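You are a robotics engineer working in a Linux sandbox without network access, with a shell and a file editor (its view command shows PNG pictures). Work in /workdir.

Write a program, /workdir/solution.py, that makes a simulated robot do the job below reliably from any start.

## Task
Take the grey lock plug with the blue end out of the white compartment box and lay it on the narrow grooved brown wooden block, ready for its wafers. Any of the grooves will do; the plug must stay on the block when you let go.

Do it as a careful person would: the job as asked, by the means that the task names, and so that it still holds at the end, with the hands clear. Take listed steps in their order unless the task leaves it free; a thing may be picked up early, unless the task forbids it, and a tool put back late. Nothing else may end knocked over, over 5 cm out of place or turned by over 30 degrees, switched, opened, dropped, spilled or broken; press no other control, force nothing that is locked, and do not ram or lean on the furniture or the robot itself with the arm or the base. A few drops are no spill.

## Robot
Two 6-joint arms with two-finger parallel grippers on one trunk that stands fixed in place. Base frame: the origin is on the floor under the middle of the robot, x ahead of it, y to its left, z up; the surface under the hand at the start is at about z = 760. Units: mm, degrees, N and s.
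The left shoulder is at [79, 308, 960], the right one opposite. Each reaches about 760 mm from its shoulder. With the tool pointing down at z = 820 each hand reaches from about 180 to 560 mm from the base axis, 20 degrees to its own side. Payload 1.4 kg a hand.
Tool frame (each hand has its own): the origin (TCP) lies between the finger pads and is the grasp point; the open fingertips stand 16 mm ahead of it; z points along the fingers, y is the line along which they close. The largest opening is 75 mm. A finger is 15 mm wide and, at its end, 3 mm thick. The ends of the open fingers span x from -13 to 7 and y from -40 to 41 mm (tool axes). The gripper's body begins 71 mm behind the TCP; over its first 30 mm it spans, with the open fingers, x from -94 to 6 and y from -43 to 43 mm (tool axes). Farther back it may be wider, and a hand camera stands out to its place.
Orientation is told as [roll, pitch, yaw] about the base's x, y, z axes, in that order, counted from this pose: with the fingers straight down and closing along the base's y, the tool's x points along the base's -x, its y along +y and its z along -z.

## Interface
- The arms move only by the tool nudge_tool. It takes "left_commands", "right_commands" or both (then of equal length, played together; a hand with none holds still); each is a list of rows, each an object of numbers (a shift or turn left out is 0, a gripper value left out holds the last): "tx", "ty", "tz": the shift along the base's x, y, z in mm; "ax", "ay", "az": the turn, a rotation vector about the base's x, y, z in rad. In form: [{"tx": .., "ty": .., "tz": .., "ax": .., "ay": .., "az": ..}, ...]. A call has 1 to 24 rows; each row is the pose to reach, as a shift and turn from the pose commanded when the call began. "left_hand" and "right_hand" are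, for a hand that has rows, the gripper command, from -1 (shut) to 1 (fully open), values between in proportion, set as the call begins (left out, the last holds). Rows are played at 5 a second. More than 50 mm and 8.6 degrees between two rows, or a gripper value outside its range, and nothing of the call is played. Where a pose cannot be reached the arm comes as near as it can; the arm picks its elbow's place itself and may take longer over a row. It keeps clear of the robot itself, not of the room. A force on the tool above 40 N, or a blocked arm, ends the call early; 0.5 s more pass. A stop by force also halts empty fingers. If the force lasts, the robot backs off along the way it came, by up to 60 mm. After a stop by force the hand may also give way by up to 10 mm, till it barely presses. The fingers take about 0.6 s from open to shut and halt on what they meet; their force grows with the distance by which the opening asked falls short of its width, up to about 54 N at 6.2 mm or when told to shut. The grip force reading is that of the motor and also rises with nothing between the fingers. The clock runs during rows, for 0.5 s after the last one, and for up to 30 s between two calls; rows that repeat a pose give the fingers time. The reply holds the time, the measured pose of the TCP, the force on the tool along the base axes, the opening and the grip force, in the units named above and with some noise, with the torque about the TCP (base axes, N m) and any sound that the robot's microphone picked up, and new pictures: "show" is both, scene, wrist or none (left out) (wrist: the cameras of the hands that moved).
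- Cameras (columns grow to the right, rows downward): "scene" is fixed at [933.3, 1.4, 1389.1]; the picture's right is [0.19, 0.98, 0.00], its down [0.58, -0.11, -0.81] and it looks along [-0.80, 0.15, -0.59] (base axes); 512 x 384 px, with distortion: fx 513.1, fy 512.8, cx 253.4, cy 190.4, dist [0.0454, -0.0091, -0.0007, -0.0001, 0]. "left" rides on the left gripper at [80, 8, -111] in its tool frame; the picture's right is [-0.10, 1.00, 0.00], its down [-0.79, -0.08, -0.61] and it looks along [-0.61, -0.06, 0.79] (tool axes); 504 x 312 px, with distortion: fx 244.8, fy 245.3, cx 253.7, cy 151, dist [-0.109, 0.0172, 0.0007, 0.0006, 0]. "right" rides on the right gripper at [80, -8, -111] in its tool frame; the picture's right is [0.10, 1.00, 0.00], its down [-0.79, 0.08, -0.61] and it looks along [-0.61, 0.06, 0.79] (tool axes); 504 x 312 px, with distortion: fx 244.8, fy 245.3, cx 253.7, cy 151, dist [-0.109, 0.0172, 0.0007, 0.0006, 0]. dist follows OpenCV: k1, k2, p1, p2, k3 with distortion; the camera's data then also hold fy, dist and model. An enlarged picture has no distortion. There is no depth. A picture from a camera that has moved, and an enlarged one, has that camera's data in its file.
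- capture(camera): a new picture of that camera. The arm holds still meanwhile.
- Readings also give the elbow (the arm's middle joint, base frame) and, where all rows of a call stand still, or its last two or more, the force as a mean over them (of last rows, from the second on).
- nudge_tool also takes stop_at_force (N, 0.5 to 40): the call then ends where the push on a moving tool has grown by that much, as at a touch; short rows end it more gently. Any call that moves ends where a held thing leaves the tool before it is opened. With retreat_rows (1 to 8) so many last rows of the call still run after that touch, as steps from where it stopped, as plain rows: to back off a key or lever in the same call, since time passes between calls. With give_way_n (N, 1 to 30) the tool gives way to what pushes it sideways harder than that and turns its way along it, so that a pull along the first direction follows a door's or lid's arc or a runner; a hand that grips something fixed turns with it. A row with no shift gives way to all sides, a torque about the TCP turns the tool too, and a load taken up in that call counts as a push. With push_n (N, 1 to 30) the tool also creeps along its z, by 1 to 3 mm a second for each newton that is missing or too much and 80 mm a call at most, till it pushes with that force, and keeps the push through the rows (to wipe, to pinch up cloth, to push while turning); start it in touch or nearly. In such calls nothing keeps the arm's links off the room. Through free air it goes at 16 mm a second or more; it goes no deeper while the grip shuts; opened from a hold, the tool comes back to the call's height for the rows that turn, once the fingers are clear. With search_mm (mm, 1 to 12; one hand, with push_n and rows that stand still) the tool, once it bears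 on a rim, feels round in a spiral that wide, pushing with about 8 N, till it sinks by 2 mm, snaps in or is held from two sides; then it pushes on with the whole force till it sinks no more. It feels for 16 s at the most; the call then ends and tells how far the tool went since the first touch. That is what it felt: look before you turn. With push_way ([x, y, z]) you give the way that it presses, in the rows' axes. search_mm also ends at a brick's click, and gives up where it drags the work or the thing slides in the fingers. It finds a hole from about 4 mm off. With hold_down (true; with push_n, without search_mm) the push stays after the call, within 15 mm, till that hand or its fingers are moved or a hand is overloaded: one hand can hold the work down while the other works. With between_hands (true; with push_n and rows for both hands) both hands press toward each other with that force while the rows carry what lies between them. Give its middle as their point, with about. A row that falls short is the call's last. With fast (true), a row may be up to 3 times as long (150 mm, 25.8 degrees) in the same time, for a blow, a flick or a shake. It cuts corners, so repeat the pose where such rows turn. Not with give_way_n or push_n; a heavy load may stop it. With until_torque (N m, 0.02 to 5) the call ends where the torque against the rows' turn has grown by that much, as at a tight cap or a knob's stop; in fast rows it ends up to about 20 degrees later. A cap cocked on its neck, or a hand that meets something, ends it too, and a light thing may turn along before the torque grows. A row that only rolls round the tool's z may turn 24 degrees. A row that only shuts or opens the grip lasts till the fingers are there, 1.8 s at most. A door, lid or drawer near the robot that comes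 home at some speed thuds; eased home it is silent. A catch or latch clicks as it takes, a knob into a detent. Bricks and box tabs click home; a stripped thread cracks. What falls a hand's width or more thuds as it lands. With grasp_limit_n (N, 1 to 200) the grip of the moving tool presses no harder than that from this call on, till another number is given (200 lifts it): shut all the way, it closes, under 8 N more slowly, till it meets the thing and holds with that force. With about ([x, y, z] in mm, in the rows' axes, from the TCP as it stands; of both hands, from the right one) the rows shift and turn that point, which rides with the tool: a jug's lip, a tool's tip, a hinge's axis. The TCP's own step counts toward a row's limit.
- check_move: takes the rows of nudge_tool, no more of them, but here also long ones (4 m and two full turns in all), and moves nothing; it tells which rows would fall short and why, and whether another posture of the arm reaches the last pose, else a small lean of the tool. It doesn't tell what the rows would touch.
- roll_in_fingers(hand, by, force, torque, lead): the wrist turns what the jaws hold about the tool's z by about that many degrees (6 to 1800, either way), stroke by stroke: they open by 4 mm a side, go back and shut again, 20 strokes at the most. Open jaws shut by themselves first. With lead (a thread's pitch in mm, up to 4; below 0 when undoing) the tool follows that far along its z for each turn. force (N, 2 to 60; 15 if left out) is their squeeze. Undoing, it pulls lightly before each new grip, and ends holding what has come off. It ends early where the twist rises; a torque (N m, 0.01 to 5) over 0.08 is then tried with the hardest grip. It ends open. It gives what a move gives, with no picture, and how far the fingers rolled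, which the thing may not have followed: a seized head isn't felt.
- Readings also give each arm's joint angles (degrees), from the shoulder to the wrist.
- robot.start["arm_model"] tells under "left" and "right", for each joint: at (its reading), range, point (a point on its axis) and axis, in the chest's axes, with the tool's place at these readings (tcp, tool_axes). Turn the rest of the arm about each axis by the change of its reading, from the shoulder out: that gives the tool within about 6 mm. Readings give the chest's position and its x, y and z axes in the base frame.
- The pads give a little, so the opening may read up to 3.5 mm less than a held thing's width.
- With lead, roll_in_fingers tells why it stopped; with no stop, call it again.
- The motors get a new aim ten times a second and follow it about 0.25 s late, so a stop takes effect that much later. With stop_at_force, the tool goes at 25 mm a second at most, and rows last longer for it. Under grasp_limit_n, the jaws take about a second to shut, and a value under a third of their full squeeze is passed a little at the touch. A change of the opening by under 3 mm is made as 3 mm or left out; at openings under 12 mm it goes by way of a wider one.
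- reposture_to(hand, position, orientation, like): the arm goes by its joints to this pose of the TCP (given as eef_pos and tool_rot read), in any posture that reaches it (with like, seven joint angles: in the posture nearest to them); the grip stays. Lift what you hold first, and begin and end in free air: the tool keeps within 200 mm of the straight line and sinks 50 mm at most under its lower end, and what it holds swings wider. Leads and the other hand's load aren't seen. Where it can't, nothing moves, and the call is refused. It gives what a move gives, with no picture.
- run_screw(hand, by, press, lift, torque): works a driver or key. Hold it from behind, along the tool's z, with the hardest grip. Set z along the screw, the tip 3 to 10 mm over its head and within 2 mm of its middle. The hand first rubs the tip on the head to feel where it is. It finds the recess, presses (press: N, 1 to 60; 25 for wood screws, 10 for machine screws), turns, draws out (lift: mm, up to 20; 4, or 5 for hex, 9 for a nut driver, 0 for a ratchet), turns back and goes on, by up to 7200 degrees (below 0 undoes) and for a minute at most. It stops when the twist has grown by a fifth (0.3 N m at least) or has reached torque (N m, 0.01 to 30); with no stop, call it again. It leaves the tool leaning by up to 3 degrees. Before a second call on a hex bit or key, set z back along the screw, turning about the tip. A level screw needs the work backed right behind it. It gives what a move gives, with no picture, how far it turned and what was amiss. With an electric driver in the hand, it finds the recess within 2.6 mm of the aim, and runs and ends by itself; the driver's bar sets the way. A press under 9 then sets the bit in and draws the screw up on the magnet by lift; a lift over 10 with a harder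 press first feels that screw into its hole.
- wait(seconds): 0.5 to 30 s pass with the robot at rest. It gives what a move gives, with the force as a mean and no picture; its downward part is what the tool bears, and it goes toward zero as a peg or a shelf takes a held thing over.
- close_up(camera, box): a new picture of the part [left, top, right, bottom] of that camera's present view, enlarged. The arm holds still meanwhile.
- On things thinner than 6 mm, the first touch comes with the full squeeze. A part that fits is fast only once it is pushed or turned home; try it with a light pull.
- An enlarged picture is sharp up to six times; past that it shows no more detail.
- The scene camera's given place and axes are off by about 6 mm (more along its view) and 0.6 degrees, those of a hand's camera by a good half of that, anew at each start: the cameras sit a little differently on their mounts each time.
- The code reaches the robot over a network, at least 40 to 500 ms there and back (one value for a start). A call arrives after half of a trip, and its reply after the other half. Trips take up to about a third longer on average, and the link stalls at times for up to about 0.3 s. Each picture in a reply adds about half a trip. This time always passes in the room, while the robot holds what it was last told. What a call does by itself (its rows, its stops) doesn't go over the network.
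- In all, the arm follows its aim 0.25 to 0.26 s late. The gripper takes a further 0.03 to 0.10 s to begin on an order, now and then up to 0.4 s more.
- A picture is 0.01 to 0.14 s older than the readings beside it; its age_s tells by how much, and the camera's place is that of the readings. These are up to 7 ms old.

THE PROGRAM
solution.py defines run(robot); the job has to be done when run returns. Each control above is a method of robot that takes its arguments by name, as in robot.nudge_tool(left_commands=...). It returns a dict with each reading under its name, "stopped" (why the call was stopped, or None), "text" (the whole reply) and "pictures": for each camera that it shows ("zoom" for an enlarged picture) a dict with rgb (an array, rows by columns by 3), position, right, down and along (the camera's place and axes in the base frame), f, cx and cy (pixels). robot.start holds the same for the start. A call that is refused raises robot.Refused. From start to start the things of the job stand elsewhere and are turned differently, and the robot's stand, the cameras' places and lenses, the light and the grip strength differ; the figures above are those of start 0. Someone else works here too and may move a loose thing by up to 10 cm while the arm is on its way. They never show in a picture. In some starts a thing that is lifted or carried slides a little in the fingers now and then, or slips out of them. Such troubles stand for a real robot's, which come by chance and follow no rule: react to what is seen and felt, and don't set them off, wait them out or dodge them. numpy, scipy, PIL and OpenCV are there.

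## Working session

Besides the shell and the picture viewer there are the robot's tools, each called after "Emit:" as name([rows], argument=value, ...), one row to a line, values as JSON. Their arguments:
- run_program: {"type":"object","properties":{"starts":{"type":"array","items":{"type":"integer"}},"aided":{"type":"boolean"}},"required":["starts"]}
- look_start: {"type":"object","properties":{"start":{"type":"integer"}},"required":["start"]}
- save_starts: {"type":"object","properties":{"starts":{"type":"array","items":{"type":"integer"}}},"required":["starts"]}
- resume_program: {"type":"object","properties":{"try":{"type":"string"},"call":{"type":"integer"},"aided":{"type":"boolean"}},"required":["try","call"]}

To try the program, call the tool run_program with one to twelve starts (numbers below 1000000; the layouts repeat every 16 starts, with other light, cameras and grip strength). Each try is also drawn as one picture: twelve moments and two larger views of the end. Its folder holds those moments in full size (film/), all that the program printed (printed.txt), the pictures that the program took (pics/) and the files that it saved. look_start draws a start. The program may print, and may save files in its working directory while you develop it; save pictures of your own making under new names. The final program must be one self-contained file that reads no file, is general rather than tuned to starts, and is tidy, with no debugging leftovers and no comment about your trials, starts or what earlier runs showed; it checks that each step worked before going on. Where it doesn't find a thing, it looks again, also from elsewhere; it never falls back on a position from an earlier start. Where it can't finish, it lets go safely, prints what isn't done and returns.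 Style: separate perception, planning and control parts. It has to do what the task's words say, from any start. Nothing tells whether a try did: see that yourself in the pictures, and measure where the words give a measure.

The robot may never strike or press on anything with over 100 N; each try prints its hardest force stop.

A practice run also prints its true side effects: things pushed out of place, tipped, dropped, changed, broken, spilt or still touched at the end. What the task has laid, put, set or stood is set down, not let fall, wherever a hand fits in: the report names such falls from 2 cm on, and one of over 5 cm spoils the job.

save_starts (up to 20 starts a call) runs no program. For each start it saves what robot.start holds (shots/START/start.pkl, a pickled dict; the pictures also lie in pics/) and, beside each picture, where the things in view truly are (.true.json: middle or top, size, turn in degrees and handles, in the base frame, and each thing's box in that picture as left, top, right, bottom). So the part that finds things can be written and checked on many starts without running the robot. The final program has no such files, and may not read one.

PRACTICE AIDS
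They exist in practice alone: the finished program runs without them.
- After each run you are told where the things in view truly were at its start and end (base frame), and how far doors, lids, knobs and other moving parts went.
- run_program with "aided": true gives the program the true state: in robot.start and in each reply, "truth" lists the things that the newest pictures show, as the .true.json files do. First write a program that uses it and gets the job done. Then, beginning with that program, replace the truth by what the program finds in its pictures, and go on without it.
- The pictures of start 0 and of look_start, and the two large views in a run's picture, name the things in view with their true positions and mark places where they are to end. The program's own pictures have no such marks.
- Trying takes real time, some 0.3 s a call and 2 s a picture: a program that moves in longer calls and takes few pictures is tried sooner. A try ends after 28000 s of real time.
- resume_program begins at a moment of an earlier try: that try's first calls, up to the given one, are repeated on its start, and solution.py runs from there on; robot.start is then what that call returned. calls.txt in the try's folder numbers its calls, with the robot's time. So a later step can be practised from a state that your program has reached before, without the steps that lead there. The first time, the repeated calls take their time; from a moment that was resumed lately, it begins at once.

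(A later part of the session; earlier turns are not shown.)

Emit:
run_program(starts=[16], aided=true)

```text
start 16: the program ran to its end; ended at 245 s after 241 calls; force stops 0; side effects: none; picture: runs/007_start16/film.png
truly, at the start (base frame, mm): lock plug middle [380.0, -23.0, 770.0], turned -135.0 degrees; grooved block middle [288.0, -125.0, 769.0], turned 31.0 degrees; high-window wafer middle [287.0, 25.0, 761.0], turned 22.0 degrees; high-window wafer middle [285.0, 4.0, 763.0], turned -85.0 degrees; high-window wafer middle [285.0, 16.0, 761.0], turned -142.0 degrees; high-window wafer middle [277.0, 7.0, 761.0], turned -141.0 degrees; high-window wafer middle [281.0, -2.0, 763.0], turned -29.0 degrees; high-window wafer middle [296.0, 4.0, 763.0], turned 20.0 degrees; high-window wafer middle [295.0, 11.0, 761.0], turned 180.0 degrees; high-window wafer middle [294.0, -1.0, 763.0], turned -9.0 degrees; high-window wafer middle [310.0, 25.0, 762.0], turned 0.0 degrees; high-window wafer middle [309.0, 11.0, 763.0], turned 0.0 degrees; high-window wafer middle [300.0, -7.0, 765.0], turned 43.0 degrees; high-window wafer middle [314.0, 18.0, 763.0], turned 16.0 degrees; high-window wafer middle [309.0, 2.0, 764.0], turned 103.0 degrees; high-window wafer middle [293.0, -9.0, 761.0], turned -4.0 degrees
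truly, at the end (base frame, mm): lock plug middle [380.0, -23.0, 770.0], turned -135.0 degrees; grooved block middle [288.0, -125.0, 769.0], turned 31.0 degrees; key pair middle [291.0, -197.0, 764.0], turned 131.0 degrees; high-window wafer middle [311.0, -15.0, 762.0], turned 60.0 degrees; high-window wafer middle [290.0, -18.0, 763.0], turned 36.0 degrees; high-window wafer middle [300.0, -13.0, 762.0], turned 83.0 degrees; high-window wafer middle [316.0, -8.0, 763.0], turned -136.0 degrees; high-window wafer middle [292.0, -15.0, 762.0], turned 71.0 degrees; high-window wafer middle [300.0, -7.0, 765.0], turned 43.0 degrees; high-window wafer middle [311.0, -5.0, 763.0], turned -161.0 degrees; key ring middle [307.0, -227.0, 764.0], turned to -39.6 degrees (shut -150.0, open 150.0); high-window wafer middle [293.0, -9.0, 761.0], turned -4.0 degrees; high-window wafer middle [309.0, 2.0, 764.0], turned 103.0 degrees; high-window wafer middle [317.0, 3.0, 761.0], turned 136.0 degrees; high-window wafer middle [294.0, -1.0, 763.0], turned -9.0 degrees; high-window wafer middle [281.0, -2.0, 763.0], turned -29.0 degrees
truly, parts that move: key ring turns from -150 (shut) to 150 (open) degrees: -39.6 at the start, -39.6 to -39.6 on the way, -39.6 at the end; second key turns from -150 (shut) to 150 (open) degrees: 51.1 at the start, 51.1 to 51.1 on the way, 51.1 at the end; second key turns from -150 (shut) to 150 (open) degrees: 51.1 at the start, 51.1 to 51.1 on the way, 51.1 at the end; second key turns from -150 (shut) to 150 (open) degrees: 32.5 at the start, 32.5 to 32.5 on the way, 32.5 at the end
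```

```bash
cd /workdir; python3 -c "import matplotlib; print(matplotlib.__version__)"; cat > /tmp/v.py <<'EOF'
import pickle,numpy as np,cv2
m,log=pickle.load(open('runs/007_start16/log.pkl','rb'))
im=np.full((800,2000,3),255,np.uint8)
for j in range(5):
    L=[l for l in log if l[0]!='go' and l[0][0]==j]
    c=np.array([l[0][1] for l in L]); P=np.array([l[3]['right_eef_pos'] for l in L])
    y=(P-log[0][1])@L[0][0][2]; s=15 if j in(1,2) else 30
    o=np.array([200+400*j,200]); 
    for g in range(-12,13,2 if j in (1,2) else 1):
        cv2.line(im,(o[0]+g*s,10),(o[0]+g*s,390),(230,230,230)) if abs(g*s)<190 else 0; cv2.line(im,(o[0]-190,o[1]+g*s),(o[0]+190,o[1]+g*s),(230,230,230)) if abs(g*s)<190 else 0
    pts=np.c_[o[0]+c*s,o[1]-y*s].astype(np.int32); cv2.polylines(im,[pts],False,(255,0,0))
    for p in pts: cv2.circle(im,tuple(map(int,p)),2,(0,0,0),-1)
    E=P-np.array([l[1] for l in L])
    for a in range(3):
        pts=np.c_[o[0]-190+np.arange(len(L))*8,600-E[:,a]*25].astype(np.int32); cv2.polylines(im,[pts],False,[(0,0,255),(0,160,0),(255,0,0)][a])
    print(j,L[0][0][2].round(2))
cv2.line(im,(0,600),(2000,600),(0,0,0))
cv2.imwrite('/tmp/m.png',im)
EOF
python3 /tmp/v.py
```

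```text
0 [-0.57  0.82  0.  ]
1 [-0.28 -0.19 -0.94]
2 [-0.69 -0.48 -0.54]
3 [-0.82 -0.57 -0.03]
4 [ 0.57 -0.82 -0.01]Traceback (most recent call last):
  File "<string>", line 1, in <module>
    import matplotlib; print(matplotlib.__version__)
    ^^^^^^^^^^^^^^^^^
ModuleNotFoundError: No module named 'matplotlib'
```

View /tmp/m.png

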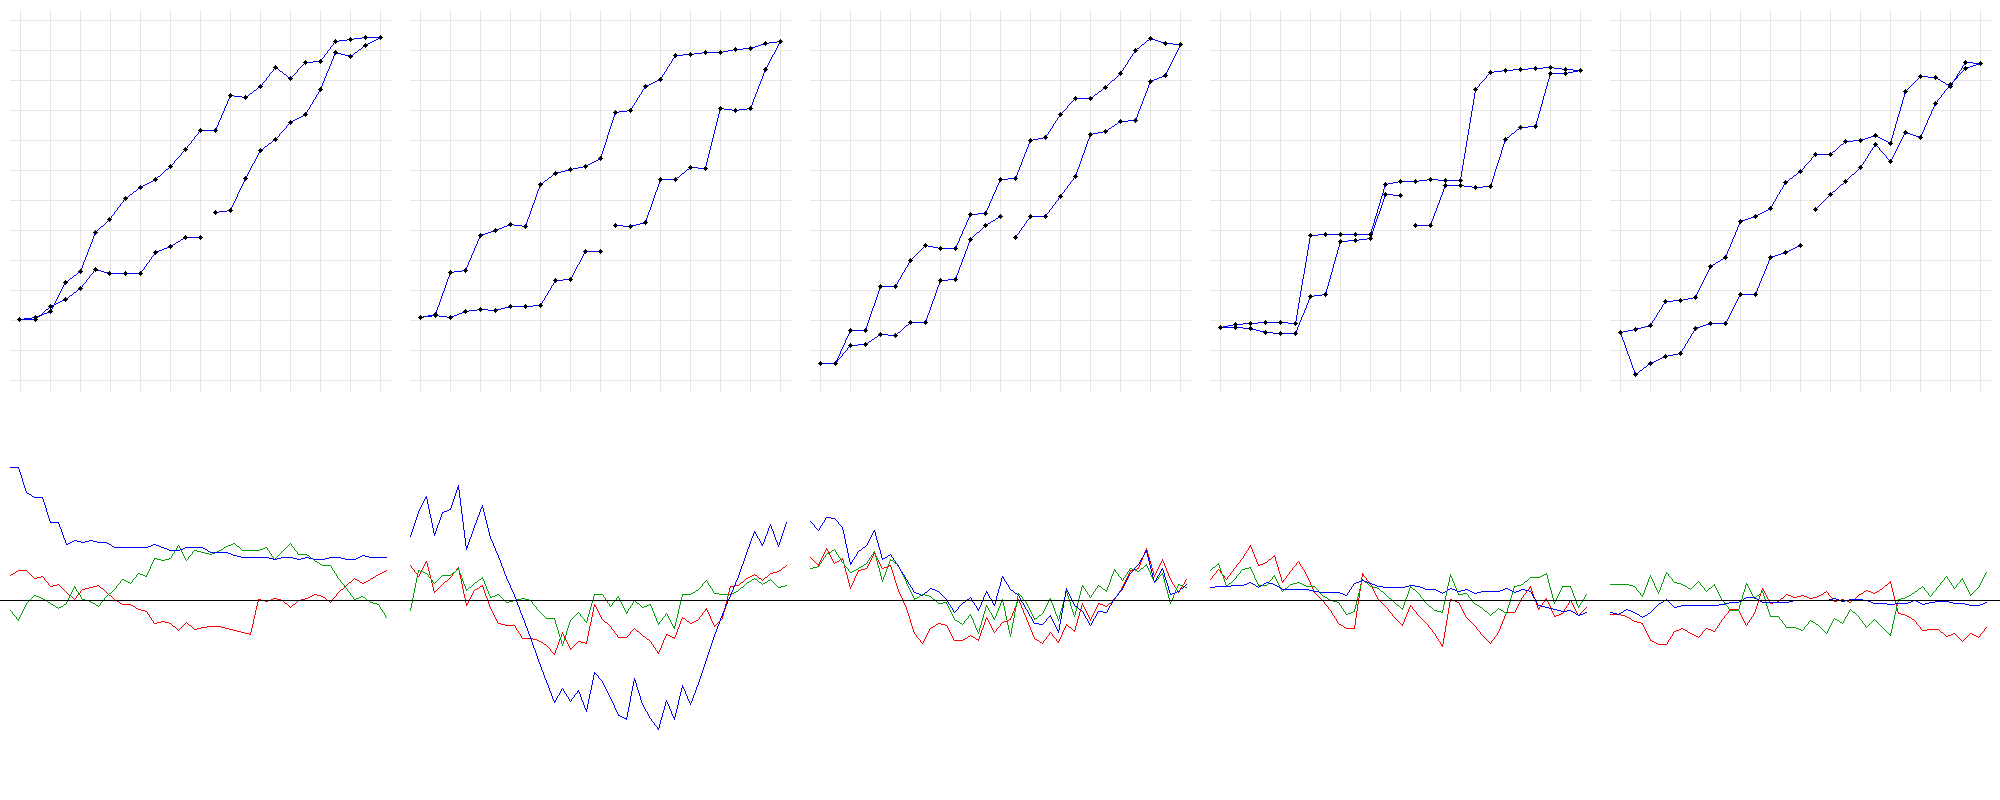

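```bash
cd /workdir; cat > /tmp/v.py <<'EOF'
import pickle,numpy as np,cv2
rows=[]
for s in range(16,24):
    log=dict(pickle.load(open(f'runs/006_start{s}/log.pkl','rb')))
    rows.append(np.hstack([cv2.resize(list(log[n]['pictures'].values())[0]['rgb'],(320,198),interpolation=cv2.INTER_AREA) for n in('sp','p880','p840','f75','b880','b812')]))
cv2.imwrite('/tmp/m.png',np.vstack(rows)[...,::-1])
EOF
python3 /tmp/v.py
```

```text
(no output)
```

View /tmp/m.png

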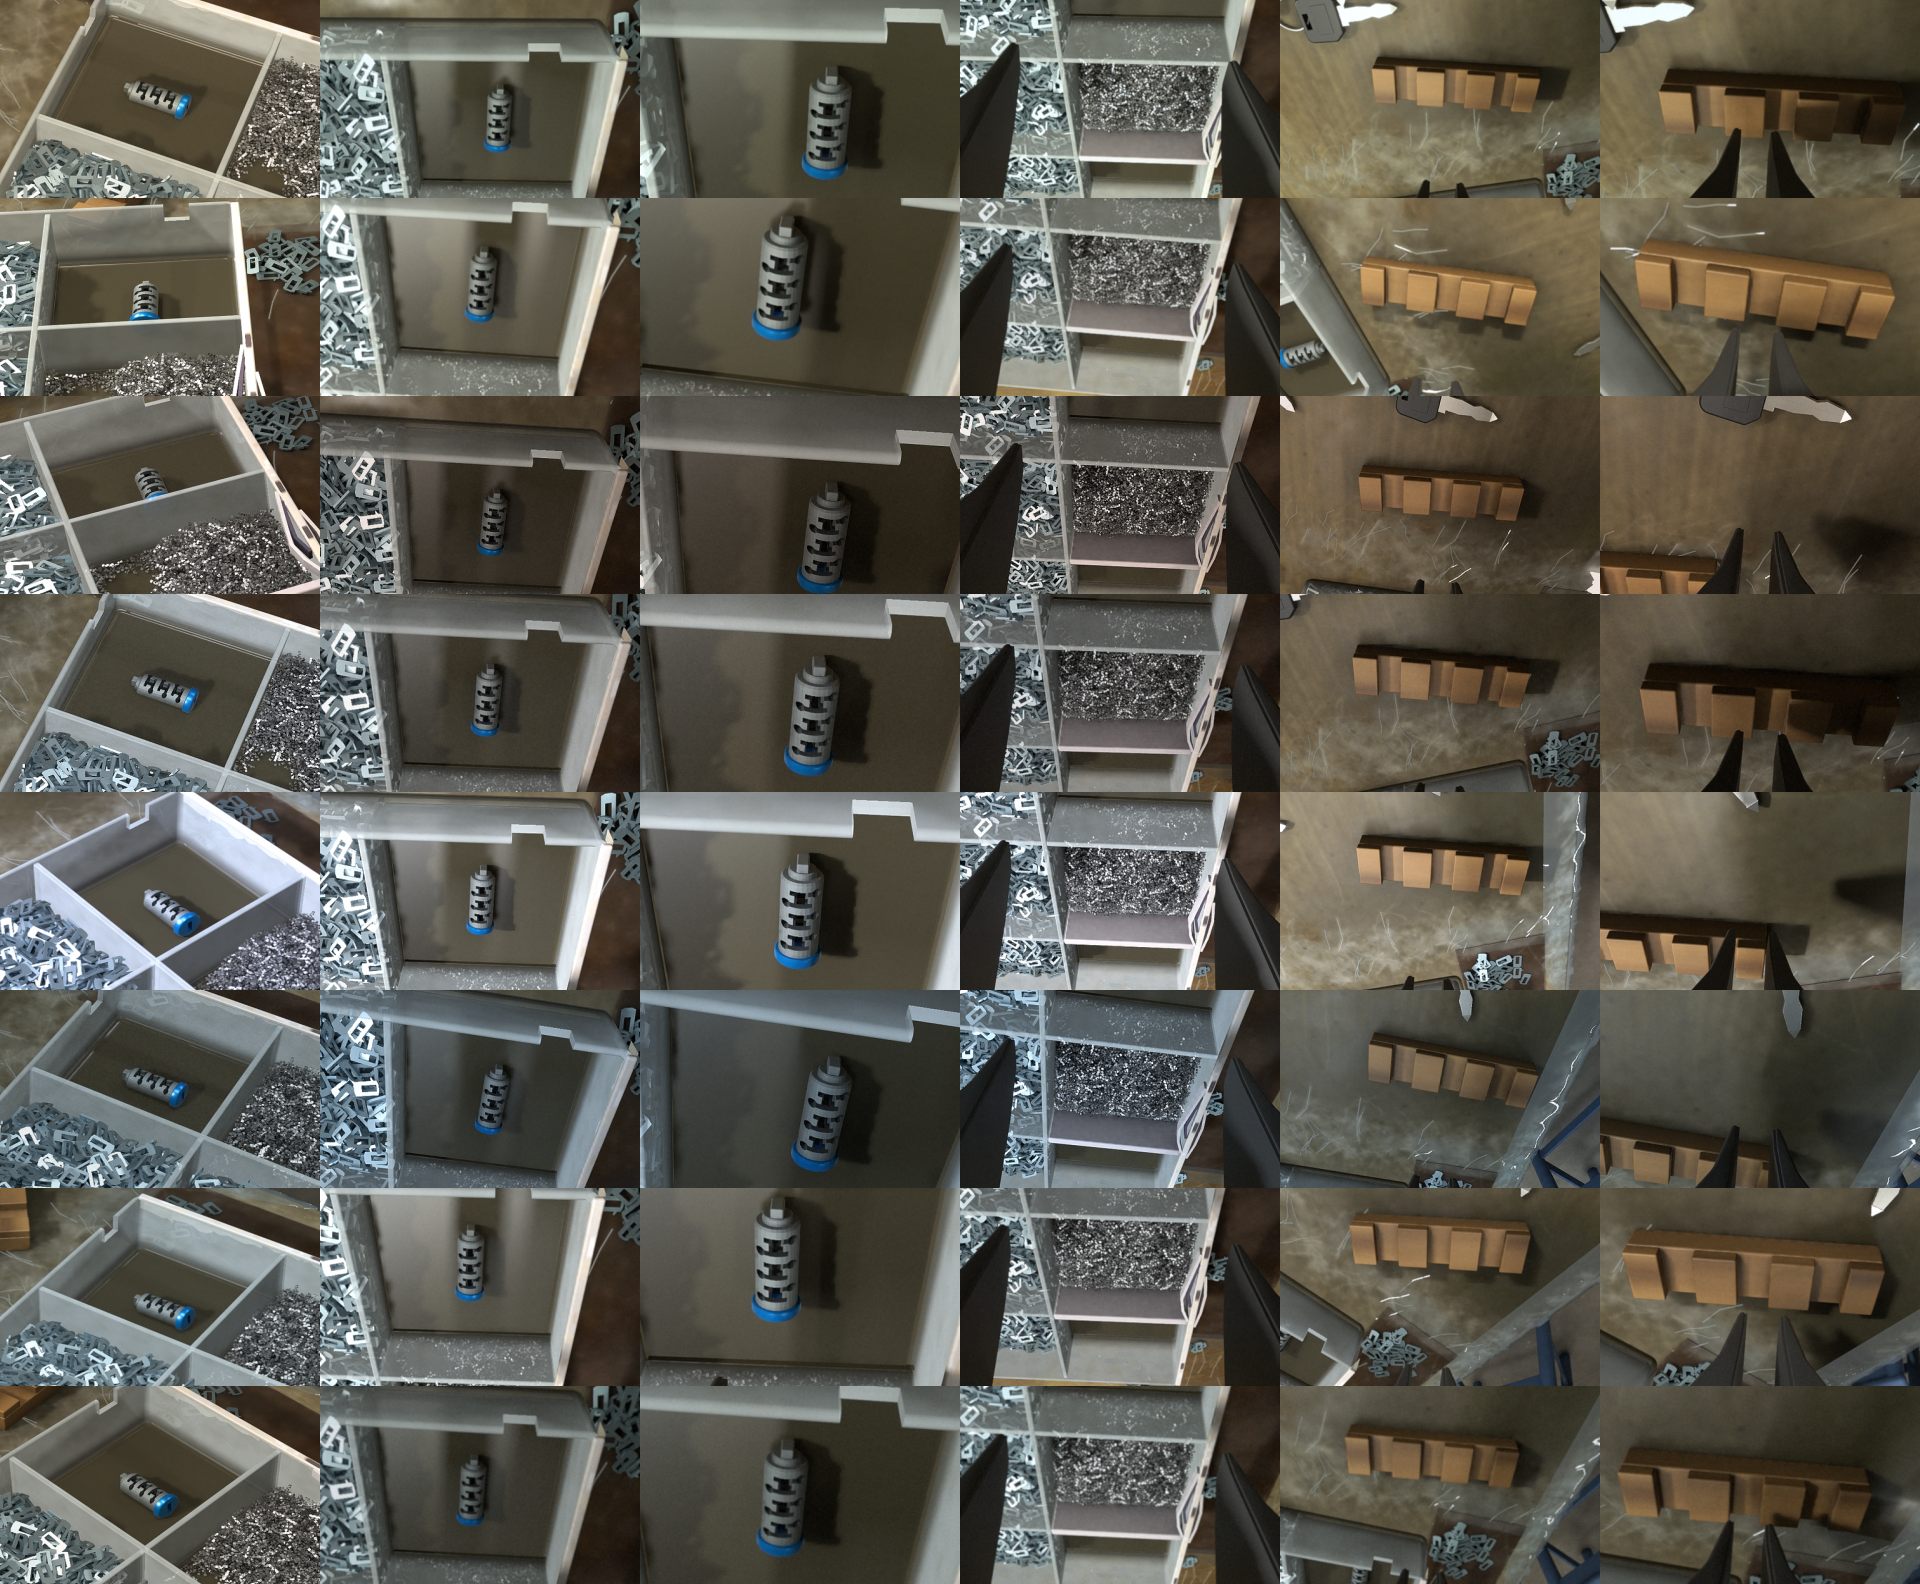

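```bash
mkdir -p /workdir/src && cd /workdir && cat > src/a_geometry.py <<'EOF'
import re
from dataclasses import dataclass

import cv2
import numpy as np
from scipy import ndimage
from scipy.spatial.transform import Rotation

# ---------------------------------------------------------------------------
# Geometry
# ---------------------------------------------------------------------------

BENCH_Z = 760.0
UP = np.array([0.0, 0.0, 1.0])
FINGERS_DOWN = np.diag([-1.0, 1.0, -1.0])


def unit(v):
    return v / np.maximum(np.linalg.norm(v, axis=-1, keepdims=True), 1e-9)


def rotation(vector):
    return Rotation.from_rotvec(vector).as_matrix()


def rotation_vector(matrix):
    return Rotation.from_matrix(matrix).as_rotvec()


def about_z(degrees):
    return rotation(UP * np.radians(degrees))


def about_y(degrees):
    return rotation([0.0, np.radians(degrees), 0.0])


def wrap(degrees):
    return (degrees + 180.0) % 360.0 - 180.0


class Pose:
    """A rigid transform: the columns of R are its axes and p is its origin."""

    def __init__(self, R, p):
        self.R = np.asarray(R, float)
        self.p = np.asarray(p, float)

    def __matmul__(self, other):
        return Pose(self.R @ other.R, self.apply(other.p))

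    def inverse(self):
        return Pose(self.R.T, -self.R.T @ self.p)

    def apply(self, points):
        return np.asarray(points, float) @ self.R.T + self.p

    def shifted(self, shift):
        return Pose(self.R, self.p + shift)

    def toward(self, other, share):
        turn = rotation_vector(other.R @ self.R.T)
        return Pose(rotation(turn * share) @ self.R, self.p + (other.p - self.p) * share)

    @property
    def heading(self):
        """Direction of the x axis seen from above, in degrees."""
        return np.degrees(np.arctan2(self.R[1, 0], self.R[0, 0]))


EOF
cat > src/b_vision.py <<'EOF'
# ---------------------------------------------------------------------------
# Perception: pictures, shapes and the fitting of shapes to pictures
# ---------------------------------------------------------------------------

def camera_pose(picture):
    axes = np.column_stack([picture["right"], picture["down"], picture["along"]])
    return Pose(Rotation.from_matrix(axes).as_matrix(), picture["position"])


class View:
    """A picture with its camera. Colours are log ratios, which shadows hardly change."""

    LIGHT, BLUE, RED = 0, 1, 2

    def __init__(self, picture, pose=None):
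        self.pose = pose or camera_pose(picture)
        self.focal = np.array([picture["f"], picture.get("fy", picture["f"])], float)
        self.centre = np.array([picture["cx"], picture["cy"]], float)
        self.radial = np.asarray(picture.get("dist", (0.0, 0.0)), float)[:2]
        self.rgb = np.asarray(picture["rgb"], np.float32)
        self.size = np.array(self.rgb.shape[1::-1])
        red, green, blue = cv2.split(np.log(cv2.GaussianBlur(self.rgb, (0, 0), 0.7) + 10.0))
        self.colours = cv2.merge([(red + green + blue) / 3, blue - red, red - green])
        self.covered = np.zeros(self.rgb.shape[:2], np.uint8)

    def _spread(self, flat):
        r2 = np.minimum((flat ** 2).sum(-1, keepdims=True), 2.5)
        return 1 + self.radial[0] * r2 + self.radial[1] * r2 ** 2

    def project(self, points):
        local = (points - self.pose.p) @ self.pose.R
        flat = local[..., :2] / np.maximum(local[..., 2:], 1.0)
        return flat * self._spread(flat) * self.focal + self.centre

    def ray(self, pixel):
        bent = flat = (np.asarray(pixel, float) - self.centre) / self.focal
        for _ in range(8):
            flat = bent / self._spread(flat)
        return unit(self.pose.R @ np.append(flat, 1.0))

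    def point_at_height(self, pixel, z):
        ray = self.ray(pixel)
        return self.pose.p + ray * (z - self.pose.p[2]) / min(ray[2], -0.05)

    def scale_at(self, point):
        """Pixels per millimetre."""
        return self.focal[0] / max((point - self.pose.p) @ self.pose.R[:, 2], 1.0)

    def cover(self, convex_parts, margin=3):
        """Marks what these parts (each a set of corner points) hide."""
        for corners in convex_parts:
            hull = cv2.convexHull(np.clip(self.project(corners), -9000, 9000).astype(np.int32))
            cv2.fillConvexPoly(self.covered, hull, 1)
            cv2.polylines(self.covered, [hull], True, 1, 2 * margin)

    def shows(self, pixels):
        inside = ((pixels > 1) & (pixels < self.size - 2)).all(-1)
        index = np.clip(np.rint(pixels), 0, self.size - 1).astype(int)
        return inside & (self.covered[index[..., 1], index[..., 0]] == 0)

    def sample(self, pixels):
        grid = pixels.reshape(-1, pixels.shape[-2], 2).astype(np.float32)
        values = cv2.remap(self.colours, grid, None, cv2.INTER_LINEAR, borderMode=cv2.BORDER_REPLICATE)
        return values.reshape(pixels.shape[:-1] + (3,))


SAMPLES = 7
ANY_EDGE = (1.0, 0.5, 1.0)
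BLUE_EDGE = (0.0, 0.3, 0.0)


def line_pieces(start, end, count):
    """Cuts a straight edge into pieces of SAMPLES points each, sparing its very ends."""
    share = np.linspace(0.06, 0.94, count * SAMPLES)[:, None]
    return (np.asarray(start) * (1 - share) + np.asarray(end) * share).reshape(count, SAMPLES, 3)


class Shape:
    """A solid with known edges. edges() gives its pieces and the colour weights of each."""

    def unhidden(self, points, eye):
        steps = np.r_[0.3, 0.6, 1:8:0.75, 8:36:2.0][:, None]
        along = points[..., None, :] + unit(eye - points)[..., None, :] * steps
        return ~self.contains(along).any(-1)


class Block(Shape):
    """Origin in the middle of the ribs' tops; x along the grooves, y along the block, z up."""

    WIDTH, LENGTH, HEIGHT = 22.0, 100.0, 18.0
    GROOVE_WIDTH, GROOVE_DEPTH, PITCH = 13.0, 5.0, 29.0
    BEVEL = 0.2
    RADIUS = 55.0
    REST_Z = BENCH_Z + HEIGHT

    def __init__(self):
        w, half, floor = self.WIDTH / 2 - self.BEVEL, self.LENGTH / 2 - self.BEVEL, -self.GROOVE_DEPTH
        self.grooves = np.array([-self.PITCH, 0.0, self.PITCH])
        walls = (self.grooves[:, None] + np.array([-1, 1]) * (self.GROOVE_WIDTH / 2 + self.BEVEL)).ravel()
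        self.ribs = np.r_[-half, walls, half].reshape(4, 2)
        pieces = []
        for low, high in self.ribs:
            pieces += [line_pieces((-w, y, 0), (w, y, 0), 2) for y in (low, high)]
            pieces += [line_pieces((x, low, 0), (x, high, 0), 1) for x in (-w, w)]
        for low, high in walls.reshape(3, 2):
            pieces += [line_pieces((x, low, floor), (x, high, floor), 1) for x in (-w, w)]
        foot = -self.HEIGHT
        for side in (-1, 1):
            pieces.append(line_pieces((side * w, -half, foot), (side * w, half, foot), 5))
            pieces.append(line_pieces((-w, side * half, foot), (w, side * half, foot), 1))
            pieces += [line_pieces((x, side * half, foot), (x, side * half, 0), 1) for x in (-w, w)]
        self.pieces = np.concatenate(pieces)

    def edges(self, eye):
        return self.pieces, np.tile(ANY_EDGE, (len(self.pieces), 1))

    def contains(self, points):
        x, y, z = np.moveaxis(points, -1, 0)
        skin = self.BEVEL + 0.05
        off_groove = np.abs(np.abs(np.abs(y) - self.PITCH / 2) - self.PITCH / 2)
        top = np.where(off_groove < self.GROOVE_WIDTH / 2 + skin, -self.GROOVE_DEPTH, 0.0)
        return ((np.abs(x) < self.WIDTH / 2 - skin) & (np.abs(y) < self.LENGTH / 2 - skin)
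                & (z > -self.HEIGHT - 9) & (z < top - 0.05))


class Plug(Shape):
    """Origin in its middle; x along its axis toward the blue flange."""

    FLANGE = (13.4, 16.4, 7.0)
    BODY = (-11.5, 13.4, 6.2)
    NECK = (-13.5, -11.5, 4.2)
    RADIUS = 22.0
    REST_Z = BENCH_Z + 9.0

    def edges(self, eye):
        toward = np.arctan2(eye[2], eye[1])
        pieces, weights = [], []

        def ring(x, radius, angles):
            return np.stack(np.broadcast_arrays(x, radius * np.cos(angles), radius * np.sin(angles)), -1)

        def add_arc(x, radius, middle, half, weight):
            angles = middle + np.linspace(-0.9 * half, 0.9 * half, 5 * SAMPLES)
            pieces.append(ring(x, radius, angles).reshape(5, SAMPLES, 3))
            weights.extend([weight] * 5)

        for (low, high, radius), count, weight in ((self.FLANGE, 1, BLUE_EDGE), (self.BODY, 4, ANY_EDGE)):
            half = np.arccos(min(radius / np.hypot(eye[1], eye[2]), 0.9))
            for angle in (toward - half, toward + half):
                pieces.append(line_pieces(ring(low, radius, angle), ring(high, radius, angle), count))
                weights.extend([weight] * count)
            for x, faces_eye in ((low, eye[0] < low), (high, eye[0] > high)):
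                if weight is ANY_EDGE and x == high:
                    add_arc(x - 0.1, radius, toward, half, BLUE_EDGE)
                elif faces_eye:
                    add_arc(x, radius, toward + np.pi, np.pi - half, weight)
                else:
                    add_arc(x, radius, toward, half, weight)
        return np.concatenate(pieces), np.array(weights)

    def contains(self, points):
        x, off_axis = points[..., 0], np.hypot(points[..., 1], points[..., 2])
        return np.any([(x > low + 0.05) & (x < high - 0.05) & (off_axis < radius - 0.1)
                       for low, high, radius in (self.FLANGE, self.BODY, self.NECK)], axis=0)


@dataclass
class Fit:
    pose: Pose
    support: float
    seen: float
    information: np.ndarray = None


def edge_evidence(view, shape, pose, reach):
    """Looks across each visible edge piece, up to reach pixels, for the likeliest edge.

    Gives per piece: its middle, its normal in the picture, the edge's offset and how clear it is;
    and the share of the shape's visible outline that the picture shows.
    """
    eye = pose.inverse().apply(view.pose.p)
    pieces, weights = shape.edges(eye)
    points = pose.apply(pieces)
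    pixels = view.project(points)
    facing = shape.unhidden(pieces, eye)
    usable = facing & view.shows(pixels)
    keep = usable.sum(1) >= 4
    if keep.sum() < 5:
        return None
    seen = keep.sum() / max((facing.sum(1) >= 4).sum(), 1)
    points, pixels, usable, weights = points[keep], pixels[keep], usable[keep], weights[keep]
    normals = unit(np.gradient(pixels, axis=1))[..., ::-1] * (1, -1)
    step = max(0.5, reach / 12)
    offsets = np.arange(-np.ceil((reach + 2) / step), np.ceil((reach + 2) / step) + 1) * step
    across = view.sample(pixels[:, :, None] + normals[:, :, None] * offsets[:, None])
    share = usable / usable.sum(1, keepdims=True)
    profile = np.einsum("gk,gksc->gsc", share, across)
    slope = ndimage.gaussian_filter1d(profile, max(0.8 / step, 0.8), axis=1, order=1, mode="nearest")
    strength = np.linalg.norm(slope * weights[:, None], axis=2) / step
    before, here, after = strength[:, :-2], strength[:, 1:-1], strength[:, 2:]
    clarity = here / (here + 0.03) * ((here >= before) & (here > after))
    best = np.argmax(clarity * np.exp(-2.0 * (offsets[1:-1] / reach) ** 2), axis=1)
    rows = np.arange(len(best))
    a, b, c = before[rows, best], here[rows, best], after[rows, best]
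    offset = offsets[1:-1][best] + step * np.clip(0.5 * (a - c) / np.minimum(a - 2 * b + c, -1e-9), -1, 1)
    middle = np.einsum("gk,gkc->gc", share, points)
    return middle, unit(np.einsum("gk,gkc->gc", share, normals)), offset, clarity[rows, best], seen


def fit_shape(views, shape, guess, spread, reaches):
    """Moves a shape till its edges lie on those in the pictures.

    spread: how far the guess may be off, along (mm) and about (degrees) the shape's own axes.
    reaches: how far to look for edges in each round, in mm.
    """
    prior = np.diag(1 / np.r_[spread[:3], np.radians(spread[3:])] ** 2)
    pose = guess
    for reach in reaches:
        rows, errors, clarity, seen = [], [], [], 0.0
        for view in views:
            scale = view.scale_at(pose.p)
            found = edge_evidence(view, shape, pose, max(reach * scale, 1.5))
            if found is None:
                continue
            middle, normal, offset, clear, share = found
            moves = np.concatenate([np.broadcast_to(pose.R.T, (len(middle), 3, 3)),
                                    np.cross(pose.R.T, (middle - pose.p)[:, None]) / 10], axis=1)
            flow = (view.project(middle[:, None] + 0.1 * moves) - view.project(middle)[:, None]) / 0.1
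            rows.append(np.einsum("gmc,gc->gm", flow, normal) * (1, 1, 1, 10, 10, 10) / scale)
            errors.append(offset / scale)
            clarity.append(clear)
            seen = max(seen, share)
        if not rows:
            return Fit(guess, 0.0, 0.0)
        rows, errors, clarity = np.concatenate(rows), np.concatenate(errors), np.concatenate(clarity)
        pixel = 1 / max(view.scale_at(pose.p) for view in views)
        noise = max(0.3 * reach, 0.5 * pixel, 0.12)
        drift = np.r_[pose.R.T @ (guess.p - pose.p), rotation_vector(pose.R.T @ guess.R)]
        change = np.zeros(6)
        for trust in (3.0, 2.0, 1.3, 1.0):
            weight = clarity / (1 + ((errors - rows @ change) / (trust * noise)) ** 2) / noise ** 2
            information = (rows.T * weight) @ rows
            change = np.linalg.solve(information + prior, (rows.T * weight) @ errors + prior @ drift)
        pose = pose @ Pose(rotation(change[3:]), change[:3])
    miss = (errors - rows @ change) / max(0.35, 0.9 * pixel)
    return Fit(pose, float(np.mean(clarity * np.exp(-0.5 * miss ** 2))), seen, information)


EOF
cat > dev.py <<'EOF'
import glob,pickle,numpy as np,cv2,json,os,sys
SRC=''.join(open(f).read() for f in sorted(glob.glob('/workdir/src/*.py')))
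exec(compile(SRC,'SRC','exec'),globals())
def draw(view,items,size=None,k=2):
    im=cv2.resize((255*(view.rgb/255)**0.7).astype(np.uint8),None,fx=k,fy=k,interpolation=cv2.INTER_CUBIC)
    for shape,pose,col in items:
        eye=pose.inverse().apply(view.pose.p); P,_=shape.edges(eye); ok=shape.unhidden(P,eye); uv=view.project(pose.apply(P)); ok&=view.shows(uv)
        for u in uv[ok]: cv2.circle(im,tuple(np.rint(((u+.5)*k-.5)*8).astype(int).tolist()),10,col,-1,cv2.LINE_AA,3)
    return im if size is None else cv2.resize(im,size,interpolation=cv2.INTER_AREA)
def sheet(ims,cols,path='/tmp/m.png'):
    h=max(i.shape[0] for i in ims); w=max(i.shape[1] for i in ims)
    S=np.zeros((h*((len(ims)+cols-1)//cols),w*cols,3),np.uint8)
    for j,i in enumerate(ims): S[(j//cols)*h:(j//cols)*h+i.shape[0],(j%cols)*w:(j%cols)*w+i.shape[1]]=i
    cv2.imwrite(path,S[...,::-1])
def label(im,t):
    cv2.putText(im,t,(4,16),0,0.55,(255,255,0),2); return im
def pic(r): return list(r['pictures'].values())[0]
EOF
cat > /tmp/v.py <<'EOF'
exec(open('/workdir/dev.py').read())
log=pickle.load(open('runs/003_start0/log.pkl','rb')); D={}
for i,(n,r) in enumerate(log): D[n if n not in D else n+'2']=r
def blob(v,m):
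    n,lab,st,ce=cv2.connectedComponentsWithStats(m.astype(np.uint8)); return ce[1+np.argmax(st[1:,4])]
ims=[]
B=Block();P=Plug()
for n in ('dz','fz'):
    v=View(pic(D[n])); c=v.point_at_height(blob(v,v.colours[...,2]>0.25),774); c[2]=778
    f=max((fit_shape([v],B,Pose(about_z(31),c+[a,b,0]),(15,15,15,5,5,10),(5,4,3,2,1.5,1,.7,.5,.5)) for a in(-3,0,3) for b in(-3,0,3)),key=lambda f:f.support)
    print(f.support,f.pose.p,Rotation.from_matrix(f.pose.R).as_euler('xyz',degrees=True)); ims.append(draw(v,[(B,f.pose,(0,255,0))]))
for n in ('sz','cz'):
    v=View(pic(D[n])); c=v.point_at_height(blob(v,v.colours[...,1]>1),772); c[2]=769
    R=about_z(45)
    f=fit_shape([v],P,Pose(R,c-R[:,0]*15),(15,15,15,1,5,10),(3,2,1.5,1,.7,.5,.5))
    print(f.support,f.pose.p,Rotation.from_matrix(f.pose.R).as_euler('xyz',degrees=True)); ims.append(draw(v,[(P,f.pose,(255,0,0))]))
sheet(ims,2)
EOF
python3 /tmp/v.py
```

```text
0.48690259305883427 [269.95908342 -90.5323179  781.05199234] [-1.9133744  -3.24142025 32.62138966]
0.6053015574008939 [264.37468882 -84.26746721 781.89888091] [ 1.20282221 -4.9644243  33.59437686]
0.761062339739527 [391.11415899 -33.96224809 771.23252576] [-5.44703968e-03 -3.92534004e+00  4.51206192e+01]
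0.7444948434505982 [373.70888852 -14.93057642 776.42027854] [-0.26244631 -7.14397255 48.85557415]
```

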